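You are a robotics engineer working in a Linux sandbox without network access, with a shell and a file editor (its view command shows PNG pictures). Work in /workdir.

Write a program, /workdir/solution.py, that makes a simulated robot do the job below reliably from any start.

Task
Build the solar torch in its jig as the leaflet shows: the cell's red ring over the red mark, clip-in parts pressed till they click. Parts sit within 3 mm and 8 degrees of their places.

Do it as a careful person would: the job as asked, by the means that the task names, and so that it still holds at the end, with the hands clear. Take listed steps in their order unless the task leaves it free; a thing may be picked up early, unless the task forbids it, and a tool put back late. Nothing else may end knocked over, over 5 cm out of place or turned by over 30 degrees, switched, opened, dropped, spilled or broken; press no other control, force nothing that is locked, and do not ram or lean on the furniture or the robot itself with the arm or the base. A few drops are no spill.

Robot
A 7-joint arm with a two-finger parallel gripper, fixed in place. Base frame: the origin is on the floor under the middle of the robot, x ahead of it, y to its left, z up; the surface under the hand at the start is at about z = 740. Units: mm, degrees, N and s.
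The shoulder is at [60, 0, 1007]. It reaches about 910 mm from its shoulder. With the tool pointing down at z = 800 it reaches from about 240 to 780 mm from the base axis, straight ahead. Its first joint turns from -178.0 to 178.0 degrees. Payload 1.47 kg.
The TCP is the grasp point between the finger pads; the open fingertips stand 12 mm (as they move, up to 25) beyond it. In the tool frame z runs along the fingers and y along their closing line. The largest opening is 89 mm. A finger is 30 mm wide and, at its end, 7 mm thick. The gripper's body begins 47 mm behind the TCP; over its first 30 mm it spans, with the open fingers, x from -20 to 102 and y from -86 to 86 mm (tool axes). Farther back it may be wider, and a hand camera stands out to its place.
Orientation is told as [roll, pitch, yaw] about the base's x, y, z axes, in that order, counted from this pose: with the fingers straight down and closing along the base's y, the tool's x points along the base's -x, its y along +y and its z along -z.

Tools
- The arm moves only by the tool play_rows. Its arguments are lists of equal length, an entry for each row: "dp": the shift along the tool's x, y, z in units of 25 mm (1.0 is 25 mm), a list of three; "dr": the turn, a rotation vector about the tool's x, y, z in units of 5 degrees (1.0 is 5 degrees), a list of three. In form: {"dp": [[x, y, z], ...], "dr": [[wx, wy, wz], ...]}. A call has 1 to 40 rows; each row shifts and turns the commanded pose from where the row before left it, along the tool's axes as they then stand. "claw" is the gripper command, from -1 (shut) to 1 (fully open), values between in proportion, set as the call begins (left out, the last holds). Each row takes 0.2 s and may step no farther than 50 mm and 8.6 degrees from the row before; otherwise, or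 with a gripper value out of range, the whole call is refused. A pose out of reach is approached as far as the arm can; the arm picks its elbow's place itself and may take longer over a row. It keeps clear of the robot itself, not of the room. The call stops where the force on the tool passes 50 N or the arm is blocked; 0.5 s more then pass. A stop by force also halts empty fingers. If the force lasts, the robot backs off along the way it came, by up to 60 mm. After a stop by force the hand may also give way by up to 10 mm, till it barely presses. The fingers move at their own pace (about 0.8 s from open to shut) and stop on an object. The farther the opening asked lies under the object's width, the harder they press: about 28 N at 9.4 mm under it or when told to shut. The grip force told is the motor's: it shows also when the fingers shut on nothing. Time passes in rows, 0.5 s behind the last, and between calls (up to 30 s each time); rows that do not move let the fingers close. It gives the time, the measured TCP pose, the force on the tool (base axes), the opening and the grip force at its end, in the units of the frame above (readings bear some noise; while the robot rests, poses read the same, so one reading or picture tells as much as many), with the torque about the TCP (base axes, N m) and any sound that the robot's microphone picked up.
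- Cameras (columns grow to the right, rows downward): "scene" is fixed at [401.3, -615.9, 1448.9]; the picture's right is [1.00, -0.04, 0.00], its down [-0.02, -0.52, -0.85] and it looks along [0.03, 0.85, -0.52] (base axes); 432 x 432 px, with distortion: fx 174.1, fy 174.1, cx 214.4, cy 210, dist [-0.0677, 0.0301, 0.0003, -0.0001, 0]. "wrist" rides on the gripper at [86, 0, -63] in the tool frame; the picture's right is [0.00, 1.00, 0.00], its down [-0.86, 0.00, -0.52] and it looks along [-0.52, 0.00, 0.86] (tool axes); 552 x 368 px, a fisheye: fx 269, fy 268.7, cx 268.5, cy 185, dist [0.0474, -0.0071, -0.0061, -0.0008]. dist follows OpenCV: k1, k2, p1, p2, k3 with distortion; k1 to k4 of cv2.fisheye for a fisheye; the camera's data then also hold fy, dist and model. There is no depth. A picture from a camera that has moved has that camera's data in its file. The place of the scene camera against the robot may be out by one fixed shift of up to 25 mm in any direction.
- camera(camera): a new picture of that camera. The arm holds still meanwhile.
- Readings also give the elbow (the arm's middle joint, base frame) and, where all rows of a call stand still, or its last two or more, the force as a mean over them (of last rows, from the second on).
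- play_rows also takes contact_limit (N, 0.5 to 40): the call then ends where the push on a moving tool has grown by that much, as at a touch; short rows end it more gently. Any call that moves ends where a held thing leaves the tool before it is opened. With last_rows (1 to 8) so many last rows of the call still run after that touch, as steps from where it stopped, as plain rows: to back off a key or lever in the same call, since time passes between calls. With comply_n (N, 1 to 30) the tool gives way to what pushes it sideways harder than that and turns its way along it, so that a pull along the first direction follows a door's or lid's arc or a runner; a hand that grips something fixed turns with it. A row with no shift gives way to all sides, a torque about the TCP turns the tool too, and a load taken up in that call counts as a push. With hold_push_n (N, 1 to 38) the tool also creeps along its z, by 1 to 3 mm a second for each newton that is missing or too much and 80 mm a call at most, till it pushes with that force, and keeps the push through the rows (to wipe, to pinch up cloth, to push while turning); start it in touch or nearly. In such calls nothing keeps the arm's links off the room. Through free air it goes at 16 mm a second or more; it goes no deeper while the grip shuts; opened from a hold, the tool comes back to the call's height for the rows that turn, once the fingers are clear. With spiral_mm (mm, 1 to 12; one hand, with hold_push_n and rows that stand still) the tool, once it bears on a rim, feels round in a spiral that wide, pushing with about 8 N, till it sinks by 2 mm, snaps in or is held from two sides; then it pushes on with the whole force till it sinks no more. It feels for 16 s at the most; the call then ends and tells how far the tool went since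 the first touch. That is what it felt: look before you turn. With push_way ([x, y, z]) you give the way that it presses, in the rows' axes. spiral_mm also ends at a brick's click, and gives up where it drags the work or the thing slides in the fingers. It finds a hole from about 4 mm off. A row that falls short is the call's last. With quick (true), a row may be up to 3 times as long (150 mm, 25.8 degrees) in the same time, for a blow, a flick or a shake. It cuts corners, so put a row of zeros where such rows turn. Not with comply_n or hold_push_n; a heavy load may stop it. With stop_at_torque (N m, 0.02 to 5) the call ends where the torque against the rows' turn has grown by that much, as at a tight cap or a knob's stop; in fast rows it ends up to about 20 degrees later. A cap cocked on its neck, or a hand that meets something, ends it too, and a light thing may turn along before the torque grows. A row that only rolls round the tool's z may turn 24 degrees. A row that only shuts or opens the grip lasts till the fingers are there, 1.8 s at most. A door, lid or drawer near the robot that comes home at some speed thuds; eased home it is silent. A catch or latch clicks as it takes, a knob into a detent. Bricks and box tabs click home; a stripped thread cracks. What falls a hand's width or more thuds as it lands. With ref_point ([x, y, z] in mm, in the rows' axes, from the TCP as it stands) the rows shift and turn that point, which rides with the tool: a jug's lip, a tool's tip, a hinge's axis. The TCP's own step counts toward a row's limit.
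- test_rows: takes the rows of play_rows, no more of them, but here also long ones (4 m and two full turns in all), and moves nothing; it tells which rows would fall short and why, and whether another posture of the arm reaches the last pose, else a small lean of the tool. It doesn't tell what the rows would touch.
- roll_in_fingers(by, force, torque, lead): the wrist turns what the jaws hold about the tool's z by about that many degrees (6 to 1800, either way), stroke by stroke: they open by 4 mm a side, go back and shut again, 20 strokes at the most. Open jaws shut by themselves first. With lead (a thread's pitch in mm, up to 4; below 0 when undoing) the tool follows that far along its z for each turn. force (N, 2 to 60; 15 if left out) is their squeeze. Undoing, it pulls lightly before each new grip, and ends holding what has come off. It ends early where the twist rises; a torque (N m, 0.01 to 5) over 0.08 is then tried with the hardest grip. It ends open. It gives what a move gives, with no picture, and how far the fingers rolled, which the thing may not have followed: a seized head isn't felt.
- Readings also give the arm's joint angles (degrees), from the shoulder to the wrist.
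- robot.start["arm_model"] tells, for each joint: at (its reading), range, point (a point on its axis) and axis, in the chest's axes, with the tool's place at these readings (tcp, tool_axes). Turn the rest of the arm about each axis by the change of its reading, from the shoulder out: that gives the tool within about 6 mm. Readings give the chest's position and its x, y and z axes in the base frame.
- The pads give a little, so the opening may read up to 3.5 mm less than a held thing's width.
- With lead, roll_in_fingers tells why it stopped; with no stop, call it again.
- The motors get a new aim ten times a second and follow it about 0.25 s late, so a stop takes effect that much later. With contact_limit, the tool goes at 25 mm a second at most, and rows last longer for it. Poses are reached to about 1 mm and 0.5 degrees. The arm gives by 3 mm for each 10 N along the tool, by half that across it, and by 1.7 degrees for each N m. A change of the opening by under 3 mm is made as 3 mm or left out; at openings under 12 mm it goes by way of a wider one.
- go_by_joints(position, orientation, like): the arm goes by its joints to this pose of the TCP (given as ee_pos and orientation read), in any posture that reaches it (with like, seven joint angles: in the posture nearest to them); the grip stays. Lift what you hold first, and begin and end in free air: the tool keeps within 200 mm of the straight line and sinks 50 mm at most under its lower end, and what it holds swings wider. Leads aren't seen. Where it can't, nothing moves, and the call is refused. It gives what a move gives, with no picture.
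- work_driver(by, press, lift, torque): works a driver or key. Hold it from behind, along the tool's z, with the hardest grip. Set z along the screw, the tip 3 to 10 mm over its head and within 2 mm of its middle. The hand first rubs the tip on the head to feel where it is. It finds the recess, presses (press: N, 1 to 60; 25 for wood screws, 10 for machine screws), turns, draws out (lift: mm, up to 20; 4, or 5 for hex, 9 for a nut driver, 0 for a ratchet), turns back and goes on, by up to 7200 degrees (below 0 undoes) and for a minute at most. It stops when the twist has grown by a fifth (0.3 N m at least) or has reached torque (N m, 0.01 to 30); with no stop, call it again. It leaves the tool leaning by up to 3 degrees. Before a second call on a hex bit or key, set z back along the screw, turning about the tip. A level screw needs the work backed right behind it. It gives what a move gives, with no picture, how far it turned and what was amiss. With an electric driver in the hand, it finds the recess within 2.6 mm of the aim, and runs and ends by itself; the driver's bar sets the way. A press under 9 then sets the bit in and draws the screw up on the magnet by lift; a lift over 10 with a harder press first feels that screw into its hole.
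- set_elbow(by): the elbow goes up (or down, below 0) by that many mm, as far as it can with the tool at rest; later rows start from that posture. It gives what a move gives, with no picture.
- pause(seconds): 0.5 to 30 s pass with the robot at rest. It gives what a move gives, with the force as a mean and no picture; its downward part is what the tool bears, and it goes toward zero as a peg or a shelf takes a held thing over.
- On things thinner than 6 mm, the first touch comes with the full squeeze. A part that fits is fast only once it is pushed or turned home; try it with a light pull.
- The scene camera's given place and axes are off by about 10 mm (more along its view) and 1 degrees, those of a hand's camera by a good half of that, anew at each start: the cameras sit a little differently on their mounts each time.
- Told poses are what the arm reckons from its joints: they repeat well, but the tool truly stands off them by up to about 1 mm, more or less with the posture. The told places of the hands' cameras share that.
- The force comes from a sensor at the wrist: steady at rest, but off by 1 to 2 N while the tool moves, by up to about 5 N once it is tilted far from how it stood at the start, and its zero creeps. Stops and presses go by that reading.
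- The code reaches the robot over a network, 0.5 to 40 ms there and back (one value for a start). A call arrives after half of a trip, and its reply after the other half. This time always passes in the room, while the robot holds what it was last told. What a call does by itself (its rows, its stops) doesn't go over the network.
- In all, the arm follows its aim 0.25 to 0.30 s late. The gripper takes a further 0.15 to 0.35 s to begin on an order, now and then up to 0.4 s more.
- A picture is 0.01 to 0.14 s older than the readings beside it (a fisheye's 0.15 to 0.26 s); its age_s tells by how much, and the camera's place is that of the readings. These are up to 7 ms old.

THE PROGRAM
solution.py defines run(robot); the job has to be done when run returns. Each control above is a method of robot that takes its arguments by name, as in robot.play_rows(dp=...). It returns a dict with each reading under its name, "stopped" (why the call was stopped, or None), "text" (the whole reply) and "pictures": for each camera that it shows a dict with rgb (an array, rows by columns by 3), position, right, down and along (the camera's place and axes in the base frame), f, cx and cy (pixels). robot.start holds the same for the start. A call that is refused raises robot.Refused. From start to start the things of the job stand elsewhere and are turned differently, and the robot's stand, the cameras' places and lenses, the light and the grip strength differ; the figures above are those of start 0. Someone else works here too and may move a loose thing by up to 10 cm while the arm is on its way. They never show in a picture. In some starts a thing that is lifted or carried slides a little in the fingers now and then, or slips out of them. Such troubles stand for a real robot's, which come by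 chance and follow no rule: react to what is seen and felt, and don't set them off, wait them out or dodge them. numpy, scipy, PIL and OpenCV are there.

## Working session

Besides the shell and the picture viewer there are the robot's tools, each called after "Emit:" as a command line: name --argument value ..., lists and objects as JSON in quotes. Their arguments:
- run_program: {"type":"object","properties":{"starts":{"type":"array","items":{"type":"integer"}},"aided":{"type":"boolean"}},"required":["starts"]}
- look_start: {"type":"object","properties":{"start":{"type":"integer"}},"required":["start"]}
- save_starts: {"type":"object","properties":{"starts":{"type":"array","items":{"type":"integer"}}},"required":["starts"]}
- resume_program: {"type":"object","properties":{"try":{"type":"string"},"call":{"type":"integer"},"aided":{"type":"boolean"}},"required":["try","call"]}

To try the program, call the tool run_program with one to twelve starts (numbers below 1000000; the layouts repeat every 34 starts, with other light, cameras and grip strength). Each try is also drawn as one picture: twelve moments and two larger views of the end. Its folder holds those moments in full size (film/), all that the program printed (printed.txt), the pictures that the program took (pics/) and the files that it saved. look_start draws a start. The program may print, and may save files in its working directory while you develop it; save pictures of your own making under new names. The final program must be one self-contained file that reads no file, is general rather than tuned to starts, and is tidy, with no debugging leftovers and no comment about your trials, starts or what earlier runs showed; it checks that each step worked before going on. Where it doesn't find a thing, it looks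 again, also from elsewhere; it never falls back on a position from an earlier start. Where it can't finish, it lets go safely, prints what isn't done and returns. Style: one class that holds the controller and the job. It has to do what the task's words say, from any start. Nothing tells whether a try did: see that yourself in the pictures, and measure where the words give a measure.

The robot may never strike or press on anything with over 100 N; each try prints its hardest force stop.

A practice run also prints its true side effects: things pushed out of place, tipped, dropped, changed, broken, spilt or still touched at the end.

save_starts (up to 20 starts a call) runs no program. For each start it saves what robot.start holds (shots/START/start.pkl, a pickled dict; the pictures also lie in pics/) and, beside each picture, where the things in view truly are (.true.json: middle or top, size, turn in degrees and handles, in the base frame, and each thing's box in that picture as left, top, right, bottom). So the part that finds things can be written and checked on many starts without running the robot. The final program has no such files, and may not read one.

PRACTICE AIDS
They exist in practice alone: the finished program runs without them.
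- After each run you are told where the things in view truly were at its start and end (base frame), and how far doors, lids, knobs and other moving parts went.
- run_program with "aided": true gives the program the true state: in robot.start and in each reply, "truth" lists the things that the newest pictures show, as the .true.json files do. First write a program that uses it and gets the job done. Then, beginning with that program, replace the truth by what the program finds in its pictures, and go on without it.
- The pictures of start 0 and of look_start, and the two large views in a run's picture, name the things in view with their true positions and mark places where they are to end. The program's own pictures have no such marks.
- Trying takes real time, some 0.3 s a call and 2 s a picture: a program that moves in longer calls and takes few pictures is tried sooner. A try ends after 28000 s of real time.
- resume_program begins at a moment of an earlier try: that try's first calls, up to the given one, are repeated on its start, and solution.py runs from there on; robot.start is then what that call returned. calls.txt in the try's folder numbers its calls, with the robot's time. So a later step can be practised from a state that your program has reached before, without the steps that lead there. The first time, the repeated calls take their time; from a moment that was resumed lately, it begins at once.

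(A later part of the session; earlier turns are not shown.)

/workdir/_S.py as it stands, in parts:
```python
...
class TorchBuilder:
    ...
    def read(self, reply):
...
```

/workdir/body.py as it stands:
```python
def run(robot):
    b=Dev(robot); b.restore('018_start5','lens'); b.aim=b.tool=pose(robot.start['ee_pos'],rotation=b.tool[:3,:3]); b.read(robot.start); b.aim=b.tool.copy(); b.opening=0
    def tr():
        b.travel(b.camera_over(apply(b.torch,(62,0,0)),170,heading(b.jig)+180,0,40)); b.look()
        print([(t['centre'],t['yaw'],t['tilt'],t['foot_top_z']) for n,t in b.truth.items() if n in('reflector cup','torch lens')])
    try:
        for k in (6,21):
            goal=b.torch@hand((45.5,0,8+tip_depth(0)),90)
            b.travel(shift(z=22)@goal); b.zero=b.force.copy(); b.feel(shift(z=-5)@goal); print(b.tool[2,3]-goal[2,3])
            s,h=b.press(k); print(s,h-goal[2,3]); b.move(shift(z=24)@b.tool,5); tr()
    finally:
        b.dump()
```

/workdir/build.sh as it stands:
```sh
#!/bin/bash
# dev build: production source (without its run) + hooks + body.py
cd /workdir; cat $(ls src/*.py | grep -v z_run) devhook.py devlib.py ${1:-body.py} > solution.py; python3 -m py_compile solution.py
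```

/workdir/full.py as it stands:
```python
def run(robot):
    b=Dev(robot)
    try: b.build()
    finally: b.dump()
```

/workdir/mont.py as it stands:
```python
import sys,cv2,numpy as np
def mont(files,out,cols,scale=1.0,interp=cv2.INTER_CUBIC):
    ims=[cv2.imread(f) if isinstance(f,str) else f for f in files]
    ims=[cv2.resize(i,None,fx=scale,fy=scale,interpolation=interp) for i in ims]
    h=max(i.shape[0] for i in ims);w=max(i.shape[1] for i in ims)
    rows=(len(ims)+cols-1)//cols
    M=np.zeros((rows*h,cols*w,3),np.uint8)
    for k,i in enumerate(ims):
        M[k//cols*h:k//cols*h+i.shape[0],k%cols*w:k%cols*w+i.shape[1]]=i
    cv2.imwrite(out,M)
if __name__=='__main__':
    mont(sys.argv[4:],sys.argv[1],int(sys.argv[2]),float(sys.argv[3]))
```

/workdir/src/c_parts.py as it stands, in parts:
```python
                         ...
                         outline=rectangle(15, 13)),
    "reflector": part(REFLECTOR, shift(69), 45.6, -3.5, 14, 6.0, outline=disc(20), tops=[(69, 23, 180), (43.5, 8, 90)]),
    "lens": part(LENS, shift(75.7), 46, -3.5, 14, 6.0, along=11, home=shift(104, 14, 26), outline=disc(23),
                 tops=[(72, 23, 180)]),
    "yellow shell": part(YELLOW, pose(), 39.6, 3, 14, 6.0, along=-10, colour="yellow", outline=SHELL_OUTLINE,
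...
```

```bash
cd /workdir; cat src/f_handle.py src/g_job.py src/z_run.py
```

```text
    # ------------------------------------------------------------------------ choosing a grip

    def surroundings(self, *left_out, extra=()):
        """All that the hand must not touch."""
        bench = [box((-450, 450), (-300, 300), (-20, 0))], self.jig
        return gather([bench, *((figure.bulk, frame) for figure, frame in self.things(*left_out)), *extra], self.clutter)

    def choose(self, grips, worlds):
        """The cheapest grip that leaves room round the hand, else the one with the most room.

        A grip has a cost, a pose of the tool, the width that is held and the opening on the way there.
        """
        hands, best = {}, (-np.inf, None)
        for grip in sorted(grips, key=lambda grip: grip.cost):
            for gap in (grip.opening, grip.width):
                if gap not in hands:
                    hands[gap] = gather([(gripper(gap), pose())])
            room = distance(worlds[grip.width], hands[grip.opening], grip.tool)
            if room > best[0]:
                room = min(room, distance(worlds[grip.width], hands[grip.width], grip.tool))
            if room > best[0] and self.reachable(grip.tool):
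                best = room, grip
                if room > 2.4:
                    break
        return best

    def reachable(self, goal):
        """Whether the arm can lean the hand into a pose."""
        if np.linalg.norm(yaw_and_lean(goal)[1]) < 12:
            return True
        above = self.backed(goal)
        path = self.path_to(above, 60) + self.path_to(goal, 60, above)
        path = path[::-1][::len(path) // 40 + 1][::-1]
        reply = self.robot.test_rows(**self.rows(path))
        return "would fall short" not in reply

    def backed(self, goal):
        """A pose drawn back along the fingers to the height for travel."""
        return goal @ shift(z=min(-20, (self.table + CLEAR_HEIGHT - goal[2, 3]) / goal[2, 2]))

    @staticmethod
    def grip(cost, tool, width, room=12.0, direct=True):
        return SimpleNamespace(cost=cost + abs(wrist_angle(tool)) / 400, tool=tool, width=width, opening=width + room,
                               direct=direct)

    def plain_grips(self, name, frame):
        spec = PARTS[name]
        turns = range(0, 360, 15) if name == "push button" else (0, 180)
        slides = (0, -10, 10) if "shell" in name else (0,)
        if name == "lens":
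            return [self.grip(k + (12 - room) / 3, turned_lens @ hand((spec.along, 0, spec.tips + tip_depth(spec.width)), 0),
                              spec.width, room)
                    for k, turned_lens in enumerate((frame, frame @ pose(yaw=180))) for room in (12, 7)]
        return [self.grip((yaw != 0) * (name != "push button") + abs(slide) / 5 + (12 - room) / 3,
                          frame @ hand((spec.along + slide, 0, spec.tips + tip_depth(spec.width)), self.side(name) + yaw),
                          spec.width, room)
                for yaw in turns for slide in slides for room in (12, 7) if abs(spec.along + slide + 24) < 11 or name != "green shell"]

    def reflector_grips(self, frame):
        """Grips across the rim or the neck. Only one square to the axis, across the rim, can set it in the torch."""
        grips = []
        for (along, width), spin, slant, side, offset, room in product(
                ((0, 45.6), (-21.7, 16.0)), range(0, 360, 15), (-45, -32, -20, -9, 0, 9, 20, 32, 45, 60, 75),
                (0, 180), (0, -11, 11), (12, 6)):
            tool = (frame @ pose(rotation=turn([spin, 0, 0])) @ hand((along, 0, 0), 0, slant) @ pose(yaw=side)
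                    @ shift(x=offset, z=3.5 - tip_depth(width)))
            if -tool[2, 2] < np.cos(np.radians(LEAN + 1)):
                continue
            lean = np.linalg.norm(yaw_and_lean(tool)[1])
            direct = along == 0 and abs(slant) < 10 and offset == 0
            cost = abs(slant) / 6 if direct else 10 + max(0, 32 - slant - LEAN) / 15 + abs(offset) / 20 + (along != 0)
            grips.append(self.grip(cost + lean / 30 + abs(tool[2, 1]) * 3 + (12 - room) / 4, tool, width, room, direct))
        return grips

    def plan_grip(self, name, frame, left_out=()):
        """The room round the best grip for a part, and that grip."""
        if name != "reflector":
            return self.choose(self.plain_grips(name, frame), {PARTS[name].width: self.surroundings(name, *left_out)})
        rim, _, bowl = REFLECTOR.bulk
        shrunk = solid(bowl.corners * [1, 0.85, 0.85] + [3, 0, 0])
        return self.choose(self.reflector_grips(frame),
                           {45.6: self.surroundings(name, *left_out),
                            16.0: self.surroundings(name, *left_out, extra=[([rim, shrunk], frame)])})

    # ------------------------------------------------------------------------ holding a part

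    def pick(self, name, frame, grip):
        """Takes a part and lifts it."""
        self.set_gap(grip.opening)
        self.travel(self.backed(grip.tool))
        self.move(grip.tool @ shift(z=-45), 15)
        last = self.refine(name, [self.look()], frame)
        self.note("last look", sh(inverse(frame) @ last.frame), round(last.score, 2))
        if last.score < 0.5 * SURE[name] or np.linalg.norm(last.frame[:3, 3] - frame[:3, 3]) > 4:
            raise Miss(f"the {name} is no longer where it was")
        if name == "lens" and frame[:3, 0] @ grip.tool[:3, 0] > 0:
            frame = frame @ pose(yaw=180)
        self.close_on(name, grip)
        self.holding = SimpleNamespace(name=name, grip=grip, frame=self.squared(inverse(self.tool) @ frame, name))
        self.holding.seen = self.see_held(self.holding.frame)
        self.lift()

    def close_on(self, name, grip):
        """Feels the open fingers down round a part and shuts them on it."""
        self.zero = self.force.copy()
        met = self.feel(grip.tool @ shift(z=-6), step=3)
        if not met:
            self.align(grip.tool @ shift(z=-6))
            met = self.feel(grip.tool, step=1.5) and (inverse(grip.tool) @ self.tool)[2, 3] < -1.5
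        if met:
            raise Miss(f"the fingers met something on the way to the {name}")
        self.set_gap(grip.width - PARTS[name].squeeze)
        self.play([], 2)
        if not self.grips(grip.width):
            self.set_gap(grip.opening)
            raise Miss(f"the fingers did not get hold of the {name}")

    def lift(self):
        self.taken.add(self.holding.name)
        self.where.pop(self.holding.name, None)
        self.move(shift(z=25) @ self.tool, 5)
        self.check_grip()

    @staticmethod
    def squared(held, name):
        """A part's frame in the tool once the pads have centred it and turned it flat to them."""
        if name == "push button":
            ahead = unit(np.cross([0, 1, 0], held[:3, 2]))
            return pose(held[:3, 3] * [1, 0, 1], rotation=np.column_stack([ahead, [0, 1, 0], np.cross(ahead, [0, 1, 0])]))
        ahead = unit(held[:3, 0] * [1, 0, 1])
        across = np.array([0, -np.sign(ahead[0]), 0])
        return pose(held[:3, 3] * [1, 0, 1], rotation=np.column_stack([ahead, across, np.cross(ahead, across)]))

    def grips(self, width):
        return -3.5 < self.gap - width < 2.5 and self.reply["finger_force"] > 5

    def check_grip(self):
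        if not self.grips(self.holding.grip.width):
            raise Miss(f"the {self.holding.name} has left the fingers")

    def see_held(self, frame):
        figure = PARTS[self.holding.name].figure
        return self.fit([self.look()], [self.target(figure, frame, (3, 0.5, 1.5, 0.3, 4, 0.3), held=True)], (9, 5, 3, 2))

    def recheck_held(self):
        """Looks whether the part has slid in the fingers."""
        held = self.holding
        self.check_grip()
        now = self.see_held(held.seen.frame)
        self.note("held", sh(inverse(held.frame) @ held.seen.frame), round(held.seen.score, 2), "slide", sh(inverse(held.seen.frame) @ now.frame), round(now.score, 2))
        if min(now.score, held.seen.score) > 0.4:
            held.frame = now.frame @ inverse(held.seen.frame) @ held.frame
            held.seen = now

    def release(self, room=9.0):
        """Opens the fingers a little and draws them back."""
        self.set_gap(self.holding.grip.width + room)
        self.holding = None
        self.move(self.tool @ shift(z=-35), 5)

    def free_spot(self):
        """The place on the bare bench, in front of the jig, with the most room round it."""
        bare = self.bare.copy()
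        for figure, frame in self.things():
            for body in figure.bulk:
                corners = (apply(inverse(self.jig) @ frame, body.corners)[:, :2] + [400, 260]) / 4
                cv2.fillConvexPoly(bare, cv2.convexHull(corners.astype(np.int32)), 0)
        room = 4 * cv2.distanceTransform(bare, cv2.DIST_L2, 5)
        away = np.linalg.norm(self.cells - apply(self.jig, (0, -105, 0)), axis=2)
        return self.cells.reshape(-1, 3)[np.argmax(np.minimum(room, 65) - 0.1 * away)]

    def set_aside(self):
        """Lays what the hand holds on the bare bench, the way it rests."""
        held, spot = self.holding, self.free_spot()
        spec, options = PARTS[held.name], []
        for yaw in heading(self.jig) + np.array([0, 180, 45, 135, 225, 315]):
            frame = pose(spot, yaw) @ spec.rest
            if held.name == "reflector":
                upright = elevation(DOWN @ held.frame[:3, 0])
                frame = pose(spot, yaw, -np.clip(32, upright - LEAN, upright + LEAN))
                frame[2, 3] += self.table - min(apply(frame, body.corners)[:, 2].min() for body in spec.figure.bulk)
            options.append(self.grip(len(options) // 2, frame @ inverse(held.frame), held.grip.width, 9))
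        _, grip = self.choose(options, {held.grip.width: self.surroundings()})
        goal = (grip or options[0]).tool
        self.travel(shift(z=30) @ goal, 25)
        self.check_grip()
        self.zero = self.force.copy()
        self.feel(shift(z=5) @ goal, 2, 3) or self.feel(shift(z=-6) @ goal, 1.5, 0.7)
        self.where[held.name] = self.tool @ held.frame
        self.release()

    def take(self, name):
        """Finds a part and picks it up, after putting aside a loose part that leaves the fingers no room."""
        frame = self.find(name)
        room, grip = self.plan_grip(name, frame)
        self.note("grip", name, round(room, 1), grip and (grip.direct, grip.width, grip.opening, yaw_and_lean(grip.tool)))
        for other in LOOSE:
            if room < 1.5 and other != name and other in self.where and other not in self.done:
                if self.plan_grip(name, frame, [other])[0] > room + 0.7:
                    self.put_away(other)
                    frame = self.find(name)
                    room, grip = self.plan_grip(name, frame)
        if room < 0.3:
            raise Trouble(f"the fingers have no room at the {name}")
        self.pick(name, frame, grip)

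    def put_away(self, name):
        frame = self.find(name)
        room, grip = self.plan_grip(name, frame)
        self.note("away", name, round(room, 1), grip and (grip.direct, grip.width, grip.opening, yaw_and_lean(grip.tool)))
        if room < 0.3:
            raise Trouble(f"the {name} is in the way and the fingers have no room at it")
        self.pick(name, frame, grip)
        self.set_aside()

    def fetch(self, name):
        """Takes a part in a grip that can set it in the torch."""
        for _ in range(4):
            self.take(name)
            if self.holding.grip.direct:
                return
            self.set_aside()
        raise Trouble(f"the {name} could not be turned for the torch")

    # ---------------------------------------------------------------------------- the assembly

    def clear_jig(self):
        """Puts aside the small parts that lie on the jig or close by it."""
        room = gather([([box((-112, 112), (-50, 50), (0, 60))], self.jig)])
        for name in ("reflector", "push button"):
            if name in self.where and distance(room, gather([(FIGURES[name].bulk, pose())]), self.where[name]) < 8:
                self.put_away(name)
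        self.feel_height()
        self.torch = self.jig @ shift(z=40)

    def measure_torch(self):
        """Looks at the torch, which has a little play in the jig, and notes where its parts stand."""
        self.set_gap(OPEN)
        view = self.view_of(apply(self.torch, (20, 0, 0)), heading(self.torch) + 180, 65)
        shell = "yellow shell" if "yellow shell" in self.done else "green shell"
        inside = [(PARTS[name].figure, self.torch @ PARTS[name].seat) for name in self.done
                  if list(PARTS).index(name) > list(PARTS).index(shell)]
        fit = self.fit([view], [self.target(PARTS[shell].figure, self.torch, (1.5, 1.5, 0, 0, 0, 0.7))], (4, 2.5, 2), inside)
        self.note("torch", sh(inverse(self.jig) @ fit.frame), round(fit.score, 2))
        if fit.score > 0.4:
            self.torch = fit.frame
        for name in self.done:
            self.where[name] = self.torch @ PARTS[name].seat
        return view

    def insert(self, name):
        """Lowers the held part into its seat, feeling round where it stands on something."""
        spec, held = PARTS[name], self.holding
        seat = self.torch @ spec.seat
        if name == "push button":
            seat = seat @ pose(yaw=180)
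        self.travel(shift(z=spec.hover + 22) @ seat @ inverse(held.frame), 25)
        self.recheck_held()
        self.zero = self.force.copy()
        self.feel(shift(z=spec.hover) @ seat @ inverse(held.frame), step=3)
        for dx, dy in SEARCH:
            goal = seat @ shift(dx, dy) @ inverse(held.frame)
            self.move(shift(z=spec.hover) @ goal, 5)
            self.align(shift(z=spec.hover) @ goal)
            self.zero = self.force.copy()
            self.feel(shift(z=-2.5) @ goal)
            self.check_grip()
            height = (self.tool @ held.frame)[2, 3] - seat[2, 3]
            self.note("lowered", dx, dy, sh(inverse(seat) @ self.tool @ held.frame), self.reply.get("heard"))
            if height < spec.gate:
                self.move(self.tool @ shift(z=-0.4))
                self.where[name] = seat
                return
            self.move(shift(z=spec.hover - height) @ self.tool, 3)
        raise Miss(f"the {name} does not go into its seat")

    def stands_home(self, name):
        """Touches a part from above, presses it till it clicks if it is a clip-in part, and tells if it is down."""
        spec, down = PARTS[name], True
        for x, top, yaw in spec.tops:
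            height = first = self.touch(self.torch @ hand((x, 0, top + tip_depth(0)), yaw))
            if spec.clips:
                height -= self.press(36)
            self.note("top", name, round(first, 1), round(height, 1), self.snaps)
            self.move(shift(z=14) @ self.tool, 5)
            down &= abs(height) < 1.5
        return down

    def install(self, name):
        self.fetch(name)
        snaps = self.snaps
        self.insert(name)
        self.release()
        if not self.stands_home(name) or (PARTS[name].clips and self.snaps == snaps):
            raise Trouble(f"the {name} is not home")
        self.done.append(name)
        view = self.measure_torch()
        seat = self.torch @ PARTS[name].seat
        fit = self.fit([view], [self.target(PARTS[name].figure, seat, (2, 2, 1, 1, 2, 2))], (4, 2.5, 2))
        self.note("seated", name, sh(inverse(seat) @ fit.frame), round(fit.score, 2))

    # --------------------------------------------------------------------------------- the job

    def free_hand(self):
        """Lays down what the hand still holds and draws it back from the bench."""
        held = self.holding
        if held is not None and not self.grips(held.grip.width):
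            below = apply(self.tool @ held.frame, (0, 0, 0))
            self.where[held.name] = pose((*below[:2], self.table), heading(self.tool @ held.frame)) @ PARTS[held.name].rest
            self.holding = None
        if self.tool[2, 3] < self.table + CLEAR_HEIGHT - 20:
            self.move(self.backed(self.tool), 10)
        if self.holding is not None:
            self.set_aside()

    def attempt(self, step, *arguments):
        """Does a step; after a mishap it frees the hand and begins the step anew."""
        for _ in range(6):
            try:
                self.free_hand()
                return step(*arguments)
            except Miss as mishap:
                print(f"Trying again: {mishap}.")
        raise Trouble("a step failed again and again")

    def build(self):
        try:
            for step in (self.find_jig, self.calibrate, self.survey, self.clear_jig):
                self.attempt(step)
            for name in PARTS:
                self.attempt(self.install, name)
            print("The torch is built.")
        except (Trouble, self.robot.Refused) as trouble:
            print(f"Stopped: {trouble}. Not fitted: {', '.join(name for name in PARTS if name not in self.done)}.")
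        try:
            self.attempt(self.set_gap, OPEN)
            self.move(shift(z=50) @ self.tool)
        except (Trouble, self.robot.Refused) as trouble:
            print(f"The hand could not be drawn clear: {trouble}.")


def run(robot):
    TorchBuilder(robot).build()
```

```bash
cd /workdir; cat t1.py; cat dev.py; cat lk.py; cat notes.py; cat devlib.py; ls runs | tail -20
```

```text
from dev import *
import time
from multiprocessing import Pool
def one(run):
    b,vs=loadlog(run); b.where={}; b.done=[]; b.taken=set(); b.leads={}
    b.overview=lambda: vs[9:12]
    t0=time.time(); b.survey(); dt=time.time()-t0
    t=[v.truth['reflector cup'] for v in vs[:12] if 'reflector cup' in v.truth][0]; c=np.array(t['centre'])
    o=f"{run[5:]} {dt:.0f}s {apply(inverse(b.jig),c).round()} leads {[round(np.linalg.norm(apply(f,(-12,0,0))-c)) for f in b.leads['reflector']]}"
    V=[v for v in vs[12:] if 'refl' in v.tag]
    if V and b.leads["reflector"]:
        f=b.spot('reflector',V,b.leads['reflector'][0]@pose(rotation=b.leads['reflector'][0][:3,:3].T),(60,60))
        if not f: return o+" NOCLOSE"
        fit=b.refine("reflector",V,f[0]); o+=f' close n{len(V)} {fit.score:.2f} err {np.linalg.norm(apply(fit.frame,(-12,0,0))-c):.1f} el {elevation(fit.frame[:3,0]):.0f}'
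    return o
runs=sorted(glob.glob('runs/01[01]_start*'))+['runs/027_start9','runs/027_start14']
print(os.cpu_count(),[v.tag for v in loadlog(runs[4])[1][12:]])
cv2.setNumThreads(1)
with Pool(2) as p: print('\n'.join(p.map(one,runs)))
import glob,pickle,sys,types,os
import numpy as np, cv2
from mont import mont
np.set_printoptions(suppress=True,linewidth=200,precision=2)
src=''.join(open(f).read() for f in sorted(glob.glob('/workdir/src/*.py')))
open('/workdir/_S.py','w').write(src)
from _S import *
import _S
class FakeRobot:
    def __init__(s,start=0): s.start=pickle.load(open(f'/workdir/shots/{start}/start.pkl','rb'))
def builder(start=0): return TorchBuilder(FakeRobot(start))
def oldviews(b,run,idx,bias=(0,0,0)):
    out=[]
    for i in idx:
        d=pickle.load(open(f'{run}/p{i:03d}.pkl','rb')); p=d['pictures']['wrist']
        R=np.array([p['right'],p['down'],p['along']]).T@CAMERA[:3,:3].T
        out.append(b.wrist_view(p,p['position']-R@CAMERA[:3,3]-bias,d['last']['finger_gap']))
    return out
def overlay(view,items,S=3,reach=2,crop=True,gamma=1,pad=14,size=None,others=()):
    im=cv2.resize((255*(view.rgb/255)**gamma).astype(np.uint8),None,fx=S,fy=S,interpolation=cv2.INTER_CUBIC)[...,::-1].copy()
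    U=[]
    for fig,fr in items:
        t=trace_edges(fig,fr,view,reach,[(view.hand,view.tool),*others])
        if not len(t): continue
        at=pixels(view,apply(fr,t[:,:3])); U.append(at)
        ok=(np.abs(((at-t[:,3:5])*t[:,5:7]).sum(1))<.9)&(t[:,7]>.3)
        for u,o in zip(at,ok):
            cv2.circle(im,tuple(((u+.5)*S*8-4).astype(int)),8,(255,0,255) if o else (0,0,255),-1,cv2.LINE_AA,3)
    if crop and U:
        U=np.vstack(U);a=np.maximum(U.min(0)-pad,0).astype(int)*S;c=(U.max(0)+pad).astype(int)*S
        im=im[a[1]:c[1],a[0]:c[0]]
    if size:
        k=min(size[0]/im.shape[1],size[1]/im.shape[0]); im=cv2.resize(im,None,fx=k,fy=k,interpolation=cv2.INTER_AREA if k<1 else cv2.INTER_CUBIC)
    return im
def show(f): return f'{f[:3,3].round(2)} yaw {heading(f):.2f} pitch {-np.degrees(np.arcsin(f[2,0])):.2f} roll {np.degrees(np.arctan2(f[2,1],f[2,2])):.2f}'
def mshow(m):
    d=inverse(CAMERA)@m; return f'{d[:3,3].round(2)} {turn_vector(d[:3,:3]).round(2)}'
def loadlog(run):
    d=pickle.load(open(run+'/log.pkl','rb')); b=builder(0)
    for k,v in d['state'].items(): setattr(b,k,v)
    vs=[]
    for l in d['log']:
        v=b.wrist_view(l['pic'],l['pos'],l['gap']); v.tag=l['tag']; v.truth={t['name']:t for t in l['truth'] or []}; v.t=l['t']; vs.append(v)
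    return b,vs
def raw(v,gamma=1): return (255*(v.rgb/255)**gamma).astype(np.uint8)[...,::-1].copy()
def grid(ims,cols,name):
    h=max(i.shape[0] for i in ims); w=max(i.shape[1] for i in ims); rows=(len(ims)+cols-1)//cols
    out=np.zeros((rows*h,cols*w,3),np.uint8)
    for k,i in enumerate(ims):
        out[k//cols*h:k//cols*h+i.shape[0],k%cols*w:k%cols*w+i.shape[1]]=i
    cv2.imwrite('/workdir/v/'+name+'.png',out); return out.shape
def truth_things(b,vs):
    T=b.truth; ov=vs[9:12]
    sc,f=b.match(ov,'grey',rectangle(120,45),b.jig@shift(y=150),14,(260,160),range(-15,16,3))
    H=b.fit(ov,[b.target(HOLDER,f,(8,8,0,0,0,4))],(8,5,3,2)).frame
    g,y=T['green torch shell'],T['yellow torch shell']
    return [(JIG,b.jig),(HOLDER,H),(CELL,H@shift(-75,-24,18)),(BOARD,H@shift(-5,20,22)),(PANEL,H@shift(-75,22,22)),(LENS,H@shift(104,14,26)),
      (GREEN,pose((*g['centre'][:2],b.table+22.5),g['yaw'],-4.2)),(YELLOW,pose((*y['centre'][:2],b.table),y['yaw']))]
import sys
from dev import *
b,vs=loadlog('runs/'+sys.argv[1]); idx=eval(sys.argv[2]) if len(sys.argv)>2 else range(len(vs))
S=float(sys.argv[3]) if len(sys.argv)>3 else 1.5
x0,x1,y0,y1=eval(sys.argv[4]) if len(sys.argv)>4 else (170,370,0,368)
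ims=[cv2.resize(raw(vs[i],.8)[y0:y1,x0:x1],None,fx=S,fy=S,interpolation=cv2.INTER_CUBIC) for i in idx]
print(len(vs),grid(ims,int(sys.argv[5]) if len(sys.argv)>5 else len(ims),'a'))
import pickle,sys,glob,re
for r in sorted(glob.glob(f'/workdir/runs/{sys.argv[1]}*/log.pkl')):
    d=pickle.load(open(r,'rb')); print('==',r.split('/')[3])
    N=[n for n in d['notes'] if len(sys.argv)<3 or re.search(sys.argv[2],n)]
    print('\n'.join(N[-int(sys.argv[3]):] if len(sys.argv)>3 else N))

011_start9
012_start3
013_start3
014_start3
015_start3
016_start3
017_start3
018_start5
019_start5
020_start5
021_start5
022_start5
023_start5
024_start5
025_start5
026_start5
027_start14
027_start3
027_start5
027_start9
```

View /workdir/start0/pics/000_scene.png

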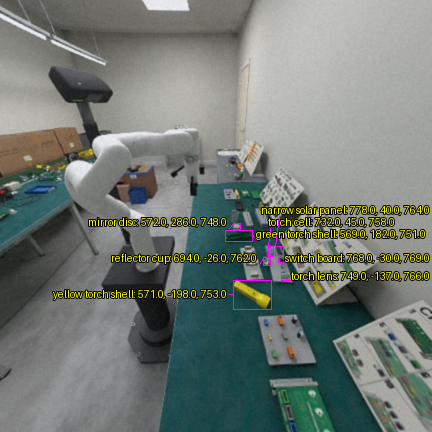

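```bash
cd /workdir; python3 - <<'E'
p='src/c_parts.py'; s=open(p).read()
s=s.replace("tops=[(69, 23, 180), (43.5, 8, 90)]),","tops=[(43.5, 8, 90)]),")
s=s.replace("tops=[(72, 23, 180)]),","tops=[(87.7, 23, 180), (43.5, 8, 90)]),")
open(p,'w').write(s)
E
./build.sh full.py; grep -n "tops=" src/c_parts.py
```

```text
75:         rest=pose(), tops=(), clips=False):
91:                 outline=rectangle(32, 9), rest=shift(z=9), tops=[(-39.7, 2.5, 180)], clips=True),
94:    "reflector": part(REFLECTOR, shift(69), 45.6, -3.5, 14, 6.0, outline=disc(20), tops=[(43.5, 8, 90)]),
96:                 tops=[(87.7, 23, 180), (43.5, 8, 90)]),
98:                         tops=[(-37, 17.4, 180)], clips=True),
100:                        colour="blue", outline=rectangle(32, 13), tops=[(-37, 20.3, 180)], clips=True),
102:                        tops=[(15, 27.1, 180)], clips=True),
```

Emit:
run_program --starts '[5,3,4,6,7,8]' --aided true

```text
start 5: the program ran to its end; ended at 678 s after 372 calls; force stops 0; side effects: none; picture: runs/028_start5/film.png
truly, at the start (base frame, mm): green torch shell middle [654.0, 245.0, 751.0], turned 3.0 degrees; switch board middle [700.0, 72.0, 769.0], turned -92.0 degrees; reflector cup middle [633.0, 320.0, 753.0], turned -168.0 degrees; torch lens middle [689.0, -37.0, 766.0], turned -92.0 degrees; torch cell middle [658.0, 143.0, 758.0], turned 88.0 degrees; yellow torch shell middle [652.0, -127.0, 753.0], turned -177.0 degrees; narrow solar panel middle [704.0, 142.0, 764.0], turned -92.0 degrees; push button middle [715.0, -14.0, 759.0], turned -49.0 degrees; blue terminal block middle [552.0, -229.0, 755.0], turned -90.0 degrees; yellow fuse middle [552.0, -279.0, 755.0], turned -90.0 degrees; relay middle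 [607.0, -230.0, 761.0], turned -90.0 degrees; green terminal block middle [552.0, -330.0, 755.0], turned 90.0 degrees; grey terminal block middle [607.0, -279.0, 755.0], turned -90.0 degrees; component holder middle [607.0, -280.0, 746.0], turned -90.0 degrees; relay middle [607.0, -330.0, 761.0], turned 90.0 degrees; capacitor middle [662.0, -230.0, 765.0], turned -90.0 degrees
truly, at the end (base frame, mm): green torch shell middle [557.0, 77.0, 768.0], turned -90.0 degrees; yellow torch shell middle [557.0, 77.0, 793.0], turned -90.0 degrees; narrow solar panel middle [557.0, 114.0, 799.0], turned -90.0 degrees; push button middle [557.0, 63.0, 802.0], turned -108.0 degrees; torch parts holder middle [680.0, 67.0, 759.0], turned -92.0 degrees; torch leaflet middle [876.0, 120.0, 873.0], turned -92.0 degrees; mirror disc middle [522.0, 386.0, 748.0], turned -90.0 degrees; light bar middle [617.0, 404.0, 769.0], turned -90.0 degrees; thumb bolt middle [723.0, 401.0, 814.0], turned -90.0 degrees; light bar middle [617.0, 446.0, 769.0], turned -90.0 degrees; component holder middle [607.0, -280.0, 746.0], turned -90.0 degrees; lantern globe middle [522.0, 468.0, 777.0], turned -90.0 degrees; thumb bolt middle [723.0, 453.0, 814.0], turned -90.0 degrees; light bar holder middle [617.0, 467.0, 749.0], turned -90.0 degrees; light bar middle [617.0, 488.0, 769.0], turned -90.0 degrees
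The torch is built.

start 3: the program ran to its end; ended at 751 s after 385 calls; force stops 0; side effects: none; picture: runs/028_start3/film.png
truly, at the start (base frame, mm): green torch shell middle [384.0, -478.0, 751.0], turned -86.0 degrees; switch board middle [169.0, -634.0, 769.0], turned 178.0 degrees; reflector cup middle [194.0, -448.0, 753.0], turned 4.0 degrees; torch cell middle [240.0, -591.0, 758.0], turned -2.0 degrees; yellow torch shell middle [-30.0, -625.0, 753.0], turned -75.0 degrees; narrow solar panel middle [238.0, -638.0, 764.0], turned 178.0 degrees; push button middle [109.0, -542.0, 753.0], turned -78.0 degrees; lantern globe middle [568.0, -472.0, 777.0], turned 180.0 degrees; mirror disc middle [486.0, -472.0, 748.0], turned -180.0 degrees
truly, at the end (base frame, mm): green torch shell middle [178.0, -508.0, 768.0], turned -180.0 degrees; yellow torch shell middle [178.0, -508.0, 793.0], turned -180.0 degrees; narrow solar panel middle [215.0, -508.0, 799.0], turned -179.0 degrees; push button middle [163.0, -508.0, 802.0], turned -105.0 degrees; torch parts holder middle [164.0, -613.0, 759.0], turned 178.0 degrees; torch leaflet middle [80.0, -824.0, 873.0], turned 180.0 degrees; blue terminal block middle [-129.0, -502.0, 755.0], turned 180.0 degrees; relay middle [-130.0, -557.0, 761.0], turned 180.0 degrees; mirror disc middle [486.0, -472.0, 748.0], turned -180.0 degrees; capacitor middle [-130.0, -612.0, 765.0], turned -180.0 degrees; light bar middle [504.0, -567.0, 769.0], turned -180.0 degrees; thumb bolt middle [501.0, -673.0, 814.0], turned -180.0 degrees; grey terminal block middle [-179.0, -557.0, 755.0], turned 180.0 degrees; light bar middle [546.0, -567.0, 769.0], turned -180.0 degrees; component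 holder middle [-180.0, -557.0, 746.0], turned -180.0 degrees; capacitor middle [-180.0, -612.0, 765.0], turned 0.0 degrees
The torch is built.

start 4: the program ran to its end; ended at 724 s after 378 calls; force stops 0; side effects: none; picture: runs/028_start4/film.png
truly, at the start (base frame, mm): green torch shell middle [613.0, 162.0, 751.0], turned -7.0 degrees; switch board middle [720.0, -16.0, 769.0], turned -89.0 degrees; reflector cup middle [620.0, 41.0, 753.0], turned 58.0 degrees; torch lens middle [714.0, -125.0, 766.0], turned -89.0 degrees; torch cell middle [674.0, 54.0, 758.0], turned 91.0 degrees; yellow torch shell middle [623.0, -222.0, 753.0], turned 9.0 degrees; narrow solar panel middle [721.0, 55.0, 764.0], turned -89.0 degrees; push button middle [760.0, -180.0, 745.0], turned 137.0 degrees; mirror disc middle [522.0, 286.0, 748.0], turned -90.0 degrees; lantern globe middle [522.0, 368.0, 777.0], turned -90.0 degrees; light bar middle [617.0, 305.0, 769.0], turned -90.0 degrees; light bar middle [617.0, 347.0, 769.0], turned -90.0 degrees; thumb bolt middle [723.0, 302.0, 814.0], turned -90.0 degrees; light bar middle [617.0, 389.0, 769.0], turned -90.0 degrees; light bar holder middle [617.0, 368.0, 749.0], turned -90.0 degrees; lamp core middle [522.0, 443.0, 759.0], turned -82.0 degrees
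truly, at the end (base frame, mm): green torch shell middle [557.0, -22.0, 768.0], turned -90.0 degrees; yellow torch shell middle [557.0, -22.0, 793.0], turned -90.0 degrees; narrow solar panel middle [557.0, 15.0, 799.0], turned -90.0 degrees; push button middle [557.0, -36.0, 802.0], turned 105.0 degrees; torch parts holder middle [700.0, -21.0, 759.0], turned -89.0 degrees; blue terminal block middle [552.0, -329.0, 755.0], turned -90.0 degrees; relay middle [607.0, -329.0, 761.0], turned -90.0 degrees; torch leaflet middle [897.0, -71.0, 873.0], turned -90.0 degrees; mirror disc middle [522.0, 286.0, 748.0], turned -90.0 degrees; capacitor middle [662.0, -329.0, 765.0], turned -90.0 degrees; light bar middle [617.0, 305.0, 769.0], turned -90.0 degrees; thumb bolt middle [723.0, 302.0, 814.0], turned -90.0 degrees; grey terminal block middle [607.0, -379.0, 755.0], turned -90.0 degrees; light bar middle [617.0, 347.0, 769.0], turned -90.0 degrees; component holder middle [607.0, -379.0, 746.0], turned -90.0 degrees; capacitor middle [662.0, -379.0, 765.0], turned 90.0 degrees
The torch is built.

start 6: the program ran to its end; ended at 718 s after 376 calls; force stops 0; side effects: none; picture: runs/028_start6/film.png
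truly, at the start (base frame, mm): green torch shell middle [487.0, 147.0, 751.0], turned -14.0 degrees; switch board middle [724.0, -14.0, 769.0], turned -93.0 degrees; reflector cup middle [610.0, -41.0, 753.0], turned 56.0 degrees; torch lens middle [711.0, -123.0, 766.0], turned -93.0 degrees; torch cell middle [682.0, 58.0, 758.0], turned 87.0 degrees; yellow torch shell middle [396.0, -161.0, 753.0], turned -174.0 degrees; narrow solar panel middle [729.0, 55.0, 764.0], turned -93.0 degrees; push button middle [641.0, -189.0, 745.0], turned 87.0 degrees; mirror disc middle [522.0, 286.0, 748.0], turned -90.0 degrees; lantern globe middle [522.0, 368.0, 777.0], turned -90.0 degrees; light bar middle [617.0, 305.0, 769.0], turned -90.0 degrees
truly, at the end (base frame, mm): green torch shell middle [558.0, -22.0, 768.0], turned -90.0 degrees; yellow torch shell middle [558.0, -22.0, 793.0], turned -90.0 degrees; narrow solar panel middle [558.0, 15.0, 799.0], turned -90.0 degrees; push button middle [558.0, -36.0, 802.0], turned 9.0 degrees; torch parts holder middle [703.0, -19.0, 759.0], turned -93.0 degrees; torch leaflet middle [884.0, 42.0, 873.0], turned -92.0 degrees; relay middle [607.0, -329.0, 761.0], turned -90.0 degrees; mirror disc middle [522.0, 286.0, 748.0], turned -90.0 degrees; light bar middle [617.0, 305.0, 769.0], turned -90.0 degrees; thumb bolt middle [723.0, 302.0, 814.0], turned -90.0 degrees; light bar middle [617.0, 347.0, 769.0], turned -90.0 degrees; component holder middle [607.0, -379.0, 746.0], turned -90.0 degrees; lantern globe middle [522.0, 368.0, 777.0], turned -90.0 degrees; thumb bolt middle [723.0, 354.0, 814.0], turned -90.0 degrees; light bar holder middle [617.0, 368.0, 749.0], turned -90.0 degrees; light bar middle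 [617.0, 389.0, 769.0], turned -90.0 degrees
Trying again: the fingers did not get hold of the push button.
The torch is built.

start 7: the program ran to its end; ended at 699 s after 360 calls; force stops 0; side effects: none; picture: runs/028_start7/film.png
truly, at the start (base frame, mm): green torch shell middle [547.0, 274.0, 751.0], turned -15.0 degrees; switch board middle [717.0, 133.0, 769.0], turned -90.0 degrees; reflector cup middle [505.0, 105.0, 753.0], turned 117.0 degrees; torch lens middle [709.0, 24.0, 766.0], turned -90.0 degrees; torch cell middle [673.0, 203.0, 758.0], turned 90.0 degrees; yellow torch shell middle [597.0, -66.0, 753.0], turned 5.0 degrees; narrow solar panel middle [719.0, 203.0, 764.0], turned -90.0 degrees; mirror disc middle [522.0, 436.0, 748.0], turned -90.0 degrees
truly, at the end (base frame, mm): green torch shell middle [557.0, 127.0, 768.0], turned -90.0 degrees; reflector cup middle [557.0, 69.0, 780.0], turned -90.0 degrees; torch lens middle [557.0, 51.0, 780.0], turned -89.0 degrees; yellow torch shell middle [557.0, 127.0, 793.0], turned -89.0 degrees; narrow solar panel middle [556.0, 164.0, 799.0], turned -89.0 degrees; push button middle [557.0, 113.0, 802.0], turned -8.0 degrees; torch parts holder middle [697.0, 128.0, 759.0], turned -90.0 degrees; torch leaflet middle [892.0, 112.0, 873.0], turned -92.0 degrees; blue terminal block middle [552.0, -179.0, 755.0], turned -90.0 degrees; relay middle [607.0, -179.0, 761.0], turned -90.0 degrees; mirror disc middle [522.0, 436.0, 748.0], turned -90.0 degrees; capacitor middle [662.0, -179.0, 765.0], turned -90.0 degrees; light bar middle [617.0, 455.0, 769.0], turned -90.0 degrees; thumb bolt middle [723.0, 452.0, 814.0], turned -90.0 degrees; yellow fuse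 middle [552.0, -229.0, 755.0], turned -90.0 degrees; grey terminal block middle [607.0, -229.0, 755.0], turned -90.0 degrees
The torch is built.

start 8: the program ran to its end; ended at 700 s after 374 calls; force stops 0; side effects: none; picture: runs/028_start8/film.png
truly, at the start (base frame, mm): green torch shell middle [494.0, 153.0, 751.0], turned 7.0 degrees; switch board middle [695.0, -15.0, 769.0], turned -94.0 degrees; reflector cup middle [736.0, 139.0, 753.0], turned 104.0 degrees; torch lens middle [679.0, -123.0, 766.0], turned -94.0 degrees; torch cell middle [656.0, 58.0, 758.0], turned 86.0 degrees; yellow torch shell middle [610.0, -233.0, 753.0], turned 174.0 degrees; narrow solar panel middle [702.0, 55.0, 764.0], turned -94.0 degrees; lantern globe middle [522.0, 368.0, 777.0], turned -90.0 degrees; lamp core middle [522.0, 443.0, 759.0], turned -82.0 degrees; mirror disc middle [522.0, 286.0, 748.0], turned -90.0 degrees; light bar middle [617.0, 347.0, 769.0], turned -90.0 degrees; light bar middle [617.0, 389.0, 769.0], turned -90.0 degrees; light bar middle [617.0, 305.0, 769.0], turned -90.0 degrees; light bar middle [617.0, 431.0, 769.0], turned -90.0 degrees; light bar holder middle [617.0, 368.0, 749.0], turned -90.0 degrees; thumb bolt middle [723.0, 354.0, 814.0], turned -90.0 degrees
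truly, at the end (base frame, mm): green torch shell middle [558.0, -23.0, 768.0], turned -90.0 degrees; yellow torch shell middle [558.0, -23.0, 793.0], turned -90.0 degrees; narrow solar panel middle [558.0, 14.0, 799.0], turned -90.0 degrees; push button middle [558.0, -37.0, 802.0], turned 163.0 degrees; torch parts holder middle [675.0, -19.0, 759.0], turned -94.0 degrees; torch leaflet middle [896.0, -9.0, 873.0], turned -89.0 degrees; blue terminal block middle [552.0, -329.0, 755.0], turned -90.0 degrees; relay middle [607.0, -329.0, 761.0], turned -90.0 degrees; mirror disc middle [522.0, 286.0, 748.0], turned -90.0 degrees; capacitor middle [662.0, -329.0, 765.0], turned -90.0 degrees; light bar middle [617.0, 305.0, 769.0], turned -90.0 degrees; thumb bolt middle [723.0, 302.0, 814.0], turned -90.0 degrees; grey terminal block middle [607.0, -379.0, 755.0], turned -90.0 degrees; light bar middle [617.0, 347.0, 769.0], turned -90.0 degrees; component holder middle [607.0, -379.0, 746.0], turned -90.0 degrees; capacitor middle [662.0, -379.0, 765.0], turned 90.0 degrees
Trying again: the arm was stopped: stopped in row 11: the held thing left the tool; the commanded pose is now the measured one.
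The torch is built.
```

```bash
cd /workdir; python3 notes.py 028_start8; python3 notes.py 028_start6 'button|!!'; python3 notes.py 028 'top|lowered [-1-9]|lowered 0 [-1-9]'
```

```text
== 028_start8
31 height 0.01
35 found green shell 0.97
35 grip green shell 4.7 (True, 39.6, 51.6, (-173.24858210697894, array([ 0.49, -4.17,  0.  ])))
39 last look (-0.4 -0.6 0.0 y-0.1 p-0.0 r-0.0) 0.91
47 !! Miss the arm was stopped: stopped in row 11: the held thing left the tool; the commanded pose is now the measured one
58 found green shell 0.94
58 grip green shell 2.5 (True, 39.6, 46.6, (169.710162805789, array([-0.75, -4.13,  0.  ])))
62 last look (0.1 -0.6 -0.0 y-0.1 p-0.0 r-0.0) 0.88
72 held (1.0 -0.3 1.3 y-0.1 p-0.3 r0.0) 0.83 slide (-1.0 -0.3 -0.0 y0.1 p1.2 r-0.0) 0.68
80 lowered 0 0 (-0.3 0.4 10.3 y-0.0 p-0.2 r-0.1) None
85 lowered 1 0 (0.0 0.3 10.7 y0.2 p-0.0 r0.1) None
92 lowered -1 0 (-1.3 0.2 0.1 y-0.2 p-0.0 r-0.0) None
98 torch (-0.3 0.3 40.0 y-0.5 p-0.0 r0.0) 0.96
98 seated green shell (-0.4 0.0 -0.2 y-0.1 p-0.5 r-0.1) 0.96
100 found cell 0.94
100 grip cell 2.0 (True, 18, 30, (-94.25547434098706, array([ 0., -0.,  0.])))
104 last look (-0.1 0.2 0.0 y0.1 p-0.0 r0.0) 0.88
114 held (-0.0 -0.0 0.0 y-0.0 p-0.2 r-0.0) 0.68 slide (0.5 -0.1 0.2 y-0.0 p0.5 r-0.0) 0.85
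121 lowered 0 0 (-0.1 0.2 11.1 y0.1 p0.1 r0.1) None
134 top cell 6.3 -0.0 1
138 torch (-1.0 -0.0 40.0 y0.1 p-0.0 r0.0) 0.89
138 seated cell (-0.2 -0.1 0.2 y-0.7 p0.1 r0.0) 0.79
140 found switch board 0.99
140 grip switch board 13.8 (True, 12, 24, (85.851629087402, array([ 0., -0.,  0.])))
144 last look (0.6 0.2 0.0 y-0.9 p-0.0 r0.0) 0.87
156 held (1.1 -0.0 -0.2 y-0.0 p0.5 r-0.0) 0.24 slide (-1.1 0.0 0.3 y-0.0 p-0.5 r-0.0) 0.2
161 lowered 0 0 (0.1 0.4 0.0 y0.1 p0.1 r-0.1) None
167 torch (-0.9 0.2 40.0 y0.3 p-0.0 r0.0) 0.95
167 seated switch board (0.4 0.2 -0.1 y-0.2 p0.1 r-0.0) 0.5
173 found reflector 0.86
174 grip reflector 6.7 (True, 45.6, 57.6, (103.38384002690741, array([31.06,  7.39, -0.  ])))
178 last look (0.1 -0.3 -0.2 y-0.4 p-1.0 r-0.2) 0.69
187 held (0.4 -0.0 -0.9 y0.0 p-2.8 r-0.0) 0.69 slide (0.1 0.0 0.7 y0.0 p1.6 r0.0) 0.59
194 lowered 0 0 (0.8 0.1 5.0 y-0.1 p0.1 r0.1) None
204 top reflector -0.4 -0.4 1
208 torch (-0.1 0.5 40.0 y0.2 p-0.0 r0.0) 0.88
208 seated reflector (0.4 0.1 -0.2 y0.0 p0.1 r-0.0) 0.8
210 found lens 0.59
210 grip lens 8.5 (True, 46, 58, (-94.32767087669528, array([ 0., -0.,  0.])))
214 last look (-0.3 -0.0 0.0 y-0.0 p-0.0 r0.0) 0.63
222 held (0.9 0.1 0.0 y-0.0 p-0.0 r-0.0) 0.56 slide (1.2 -0.0 -0.5 y-0.0 p-1.5 r-0.0) 0.83
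226 lowered 0 0 (0.2 0.4 2.9 y0.4 p0.1 r-0.1) None
235 top lens -1.0 -1.0 1
240 top lens -0.5 -0.5 1
244 torch (-1.1 -0.2 40.0 y0.2 p-0.0 r0.0) 0.94
244 seated lens (1.0 0.0 -0.1 y-0.3 p0.1 r-0.0) 0.78
246 found yellow shell 0.68
246 grip yellow shell 3.0 (True, 39.6, 51.6, (-5.987908458028587, array([ 0., -0.,  0.])))
250 last look (-0.3 -0.1 0.0 y0.2 p-0.0 r0.0) 0.61
258 held (-0.9 -0.1 -0.0 y0.2 p-1.4 r0.0) 0.66 slide (-0.1 -0.1 0.0 y0.0 p0.0 r0.0) 0.68
264 lowered 0 0 (0.4 0.5 1.6 y0.2 p0.0 r0.1) None
280 top yellow shell 0.7 -0.7 2
284 torch (-0.2 0.3 40.0 y-0.0 p-0.0 r0.0) 0.6
284 seated yellow shell (-0.3 0.1 -0.2 y-0.1 p-0.8 r0.5) 0.67
286 found solar panel 0.96
286 grip solar panel 7.7 (True, 26, 38, (85.49990864335922, array([ 0., -0.,  0.])))
290 last look (0.8 0.2 0.0 y0.0 p-0.0 r0.0) 0.91
300 held (1.0 -0.1 0.0 y-0.0 p1.1 r-0.0) 0.74 slide (-0.2 0.0 -0.3 y0.0 p0.1 r-0.0) 0.93
306 lowered 0 0 (-0.2 0.2 2.2 y0.3 p-0.1 r-0.0) None
320 top solar panel 0.9 -0.3 3
324 torch (-0.5 0.1 40.0 y0.3 p-0.0 r0.0) 0.47
324 seated solar panel (1.5 0.7 0.0 y0.2 p0.4 r-0.0) 0.92
328 found push button 0.8
328 grip push button 3.6 (True, 13, 25, (164.7947932494727, array([ 0., -0.,  0.])))
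332 last look (-0.1 -0.2 0.0 y0.0 p-0.0 r0.0) 0.93
345 held (0.0 0.0 -0.0 y-0.0 p0.0 r-0.0) 0.35 slide (-0.2 0.0 -0.1 y-0.0 p-0.0 r-0.0) 0.4
352 lowered 0 0 (-0.2 -0.8 -0.3 y0.1 p0.0 r0.1) None
369 top push button -0.2 0.1 4
373 torch (-1.1 0.2 40.0 y0.3 p-0.0 r0.0) 0.51
373 seated push button (-0.1 -0.6 0.0 y0.0 p-0.0 r0.0) 0.05
== 028_start6
319 found push button 0.79
319 grip push button 3.6 (True, 13, 25, (164.91423382266083, array([ 0., -0.,  0.])))
329 !! Miss the fingers did not get hold of the push button
339 found push button 0.86
339 grip push button 2.9 (True, 13, 25, (165.00000000000003, array([ 0., -0.,  0.])))
371 top push button 1.0 -0.3 4
375 seated push button (0.0 -0.2 -0.0 y0.0 p0.0 r0.0) 0.07
== 028_start3
152 top cell 6.6 0.0 1
226 top reflector 0.0 0.0 1
257 top lens -1.0 -1.0 1
261 top lens -0.4 -0.4 1
300 top yellow shell 0.7 -0.1 2
340 top solar panel 1.1 -0.0 3
380 top push button 1.3 0.0 4
== 028_start4
91 lowered 1 0 (0.2 0.5 9.9 y0.1 p0.1 r-0.1) None
98 lowered -1 0 (-1.1 -0.1 -0.7 y-0.0 p-0.1 r-0.1) None
139 top cell 6.4 0.1 1
210 top reflector -0.4 -0.4 1
239 lowered 1 0 (1.1 -0.1 4.0 y0.2 p-0.1 r0.0) None
246 top lens -0.7 -0.7 1
250 top lens -0.6 -0.6 1
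290 top yellow shell 0.7 -0.4 2
333 top solar panel 0.9 -0.1 3
373 top push button 1.2 0.0 4
== 028_start5
59 lowered 1 0 (0.7 0.2 11.5 y0.1 p0.0 r-0.2) None
64 lowered -1 0 (-1.2 -0.2 0.7 y0.2 p-0.1 r-0.1) None
106 top cell 6.3 0.0 1
190 lowered 1 0 (1.2 -0.5 5.8 y-0.0 p-0.1 r-0.3) None
198 top reflector -1.1 -1.1 1
233 lowered 1 0 (0.6 0.1 3.2 y0.1 p-0.0 r-0.0) None
242 top lens -1.1 -1.1 1
247 top lens -1.3 -1.3 1
289 top yellow shell 0.7 -0.1 2
330 top solar panel 0.9 -0.2 3
367 top push button 1.2 -0.0 4
== 028_start6
124 top cell 6.4 0.1 1
188 top reflector -0.5 -0.5 1
224 top lens -1.1 -1.1 1
228 top lens -0.4 -0.4 1
270 top yellow shell 0.5 -0.5 2
311 top solar panel 0.7 -0.4 3
371 top push button 1.0 -0.3 4
== 028_start7
122 top cell 6.6 0.1 1
185 lowered 1 0 (1.7 0.5 3.7 y-0.2 p-0.1 r-0.2) None
192 top reflector -0.5 -0.5 1
225 top lens -0.5 -0.5 1
230 top lens -0.5 -0.5 1
272 top yellow shell 1.1 -0.1 2
315 top solar panel 1.0 -0.1 3
355 top push button 1.3 0.1 4
== 028_start8
47 !! Miss the arm was stopped: stopped in row 11: the held thing left the tool; the commanded pose is now the measured one
85 lowered 1 0 (0.0 0.3 10.7 y0.2 p-0.0 r0.1) None
92 lowered -1 0 (-1.3 0.2 0.1 y-0.2 p-0.0 r-0.0) None
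134 top cell 6.3 -0.0 1
204 top reflector -0.4 -0.4 1
235 top lens -1.0 -1.0 1
240 top lens -0.5 -0.5 1
280 top yellow shell 0.7 -0.7 2
320 top solar panel 0.9 -0.3 3
369 top push button -0.2 0.1 4
```

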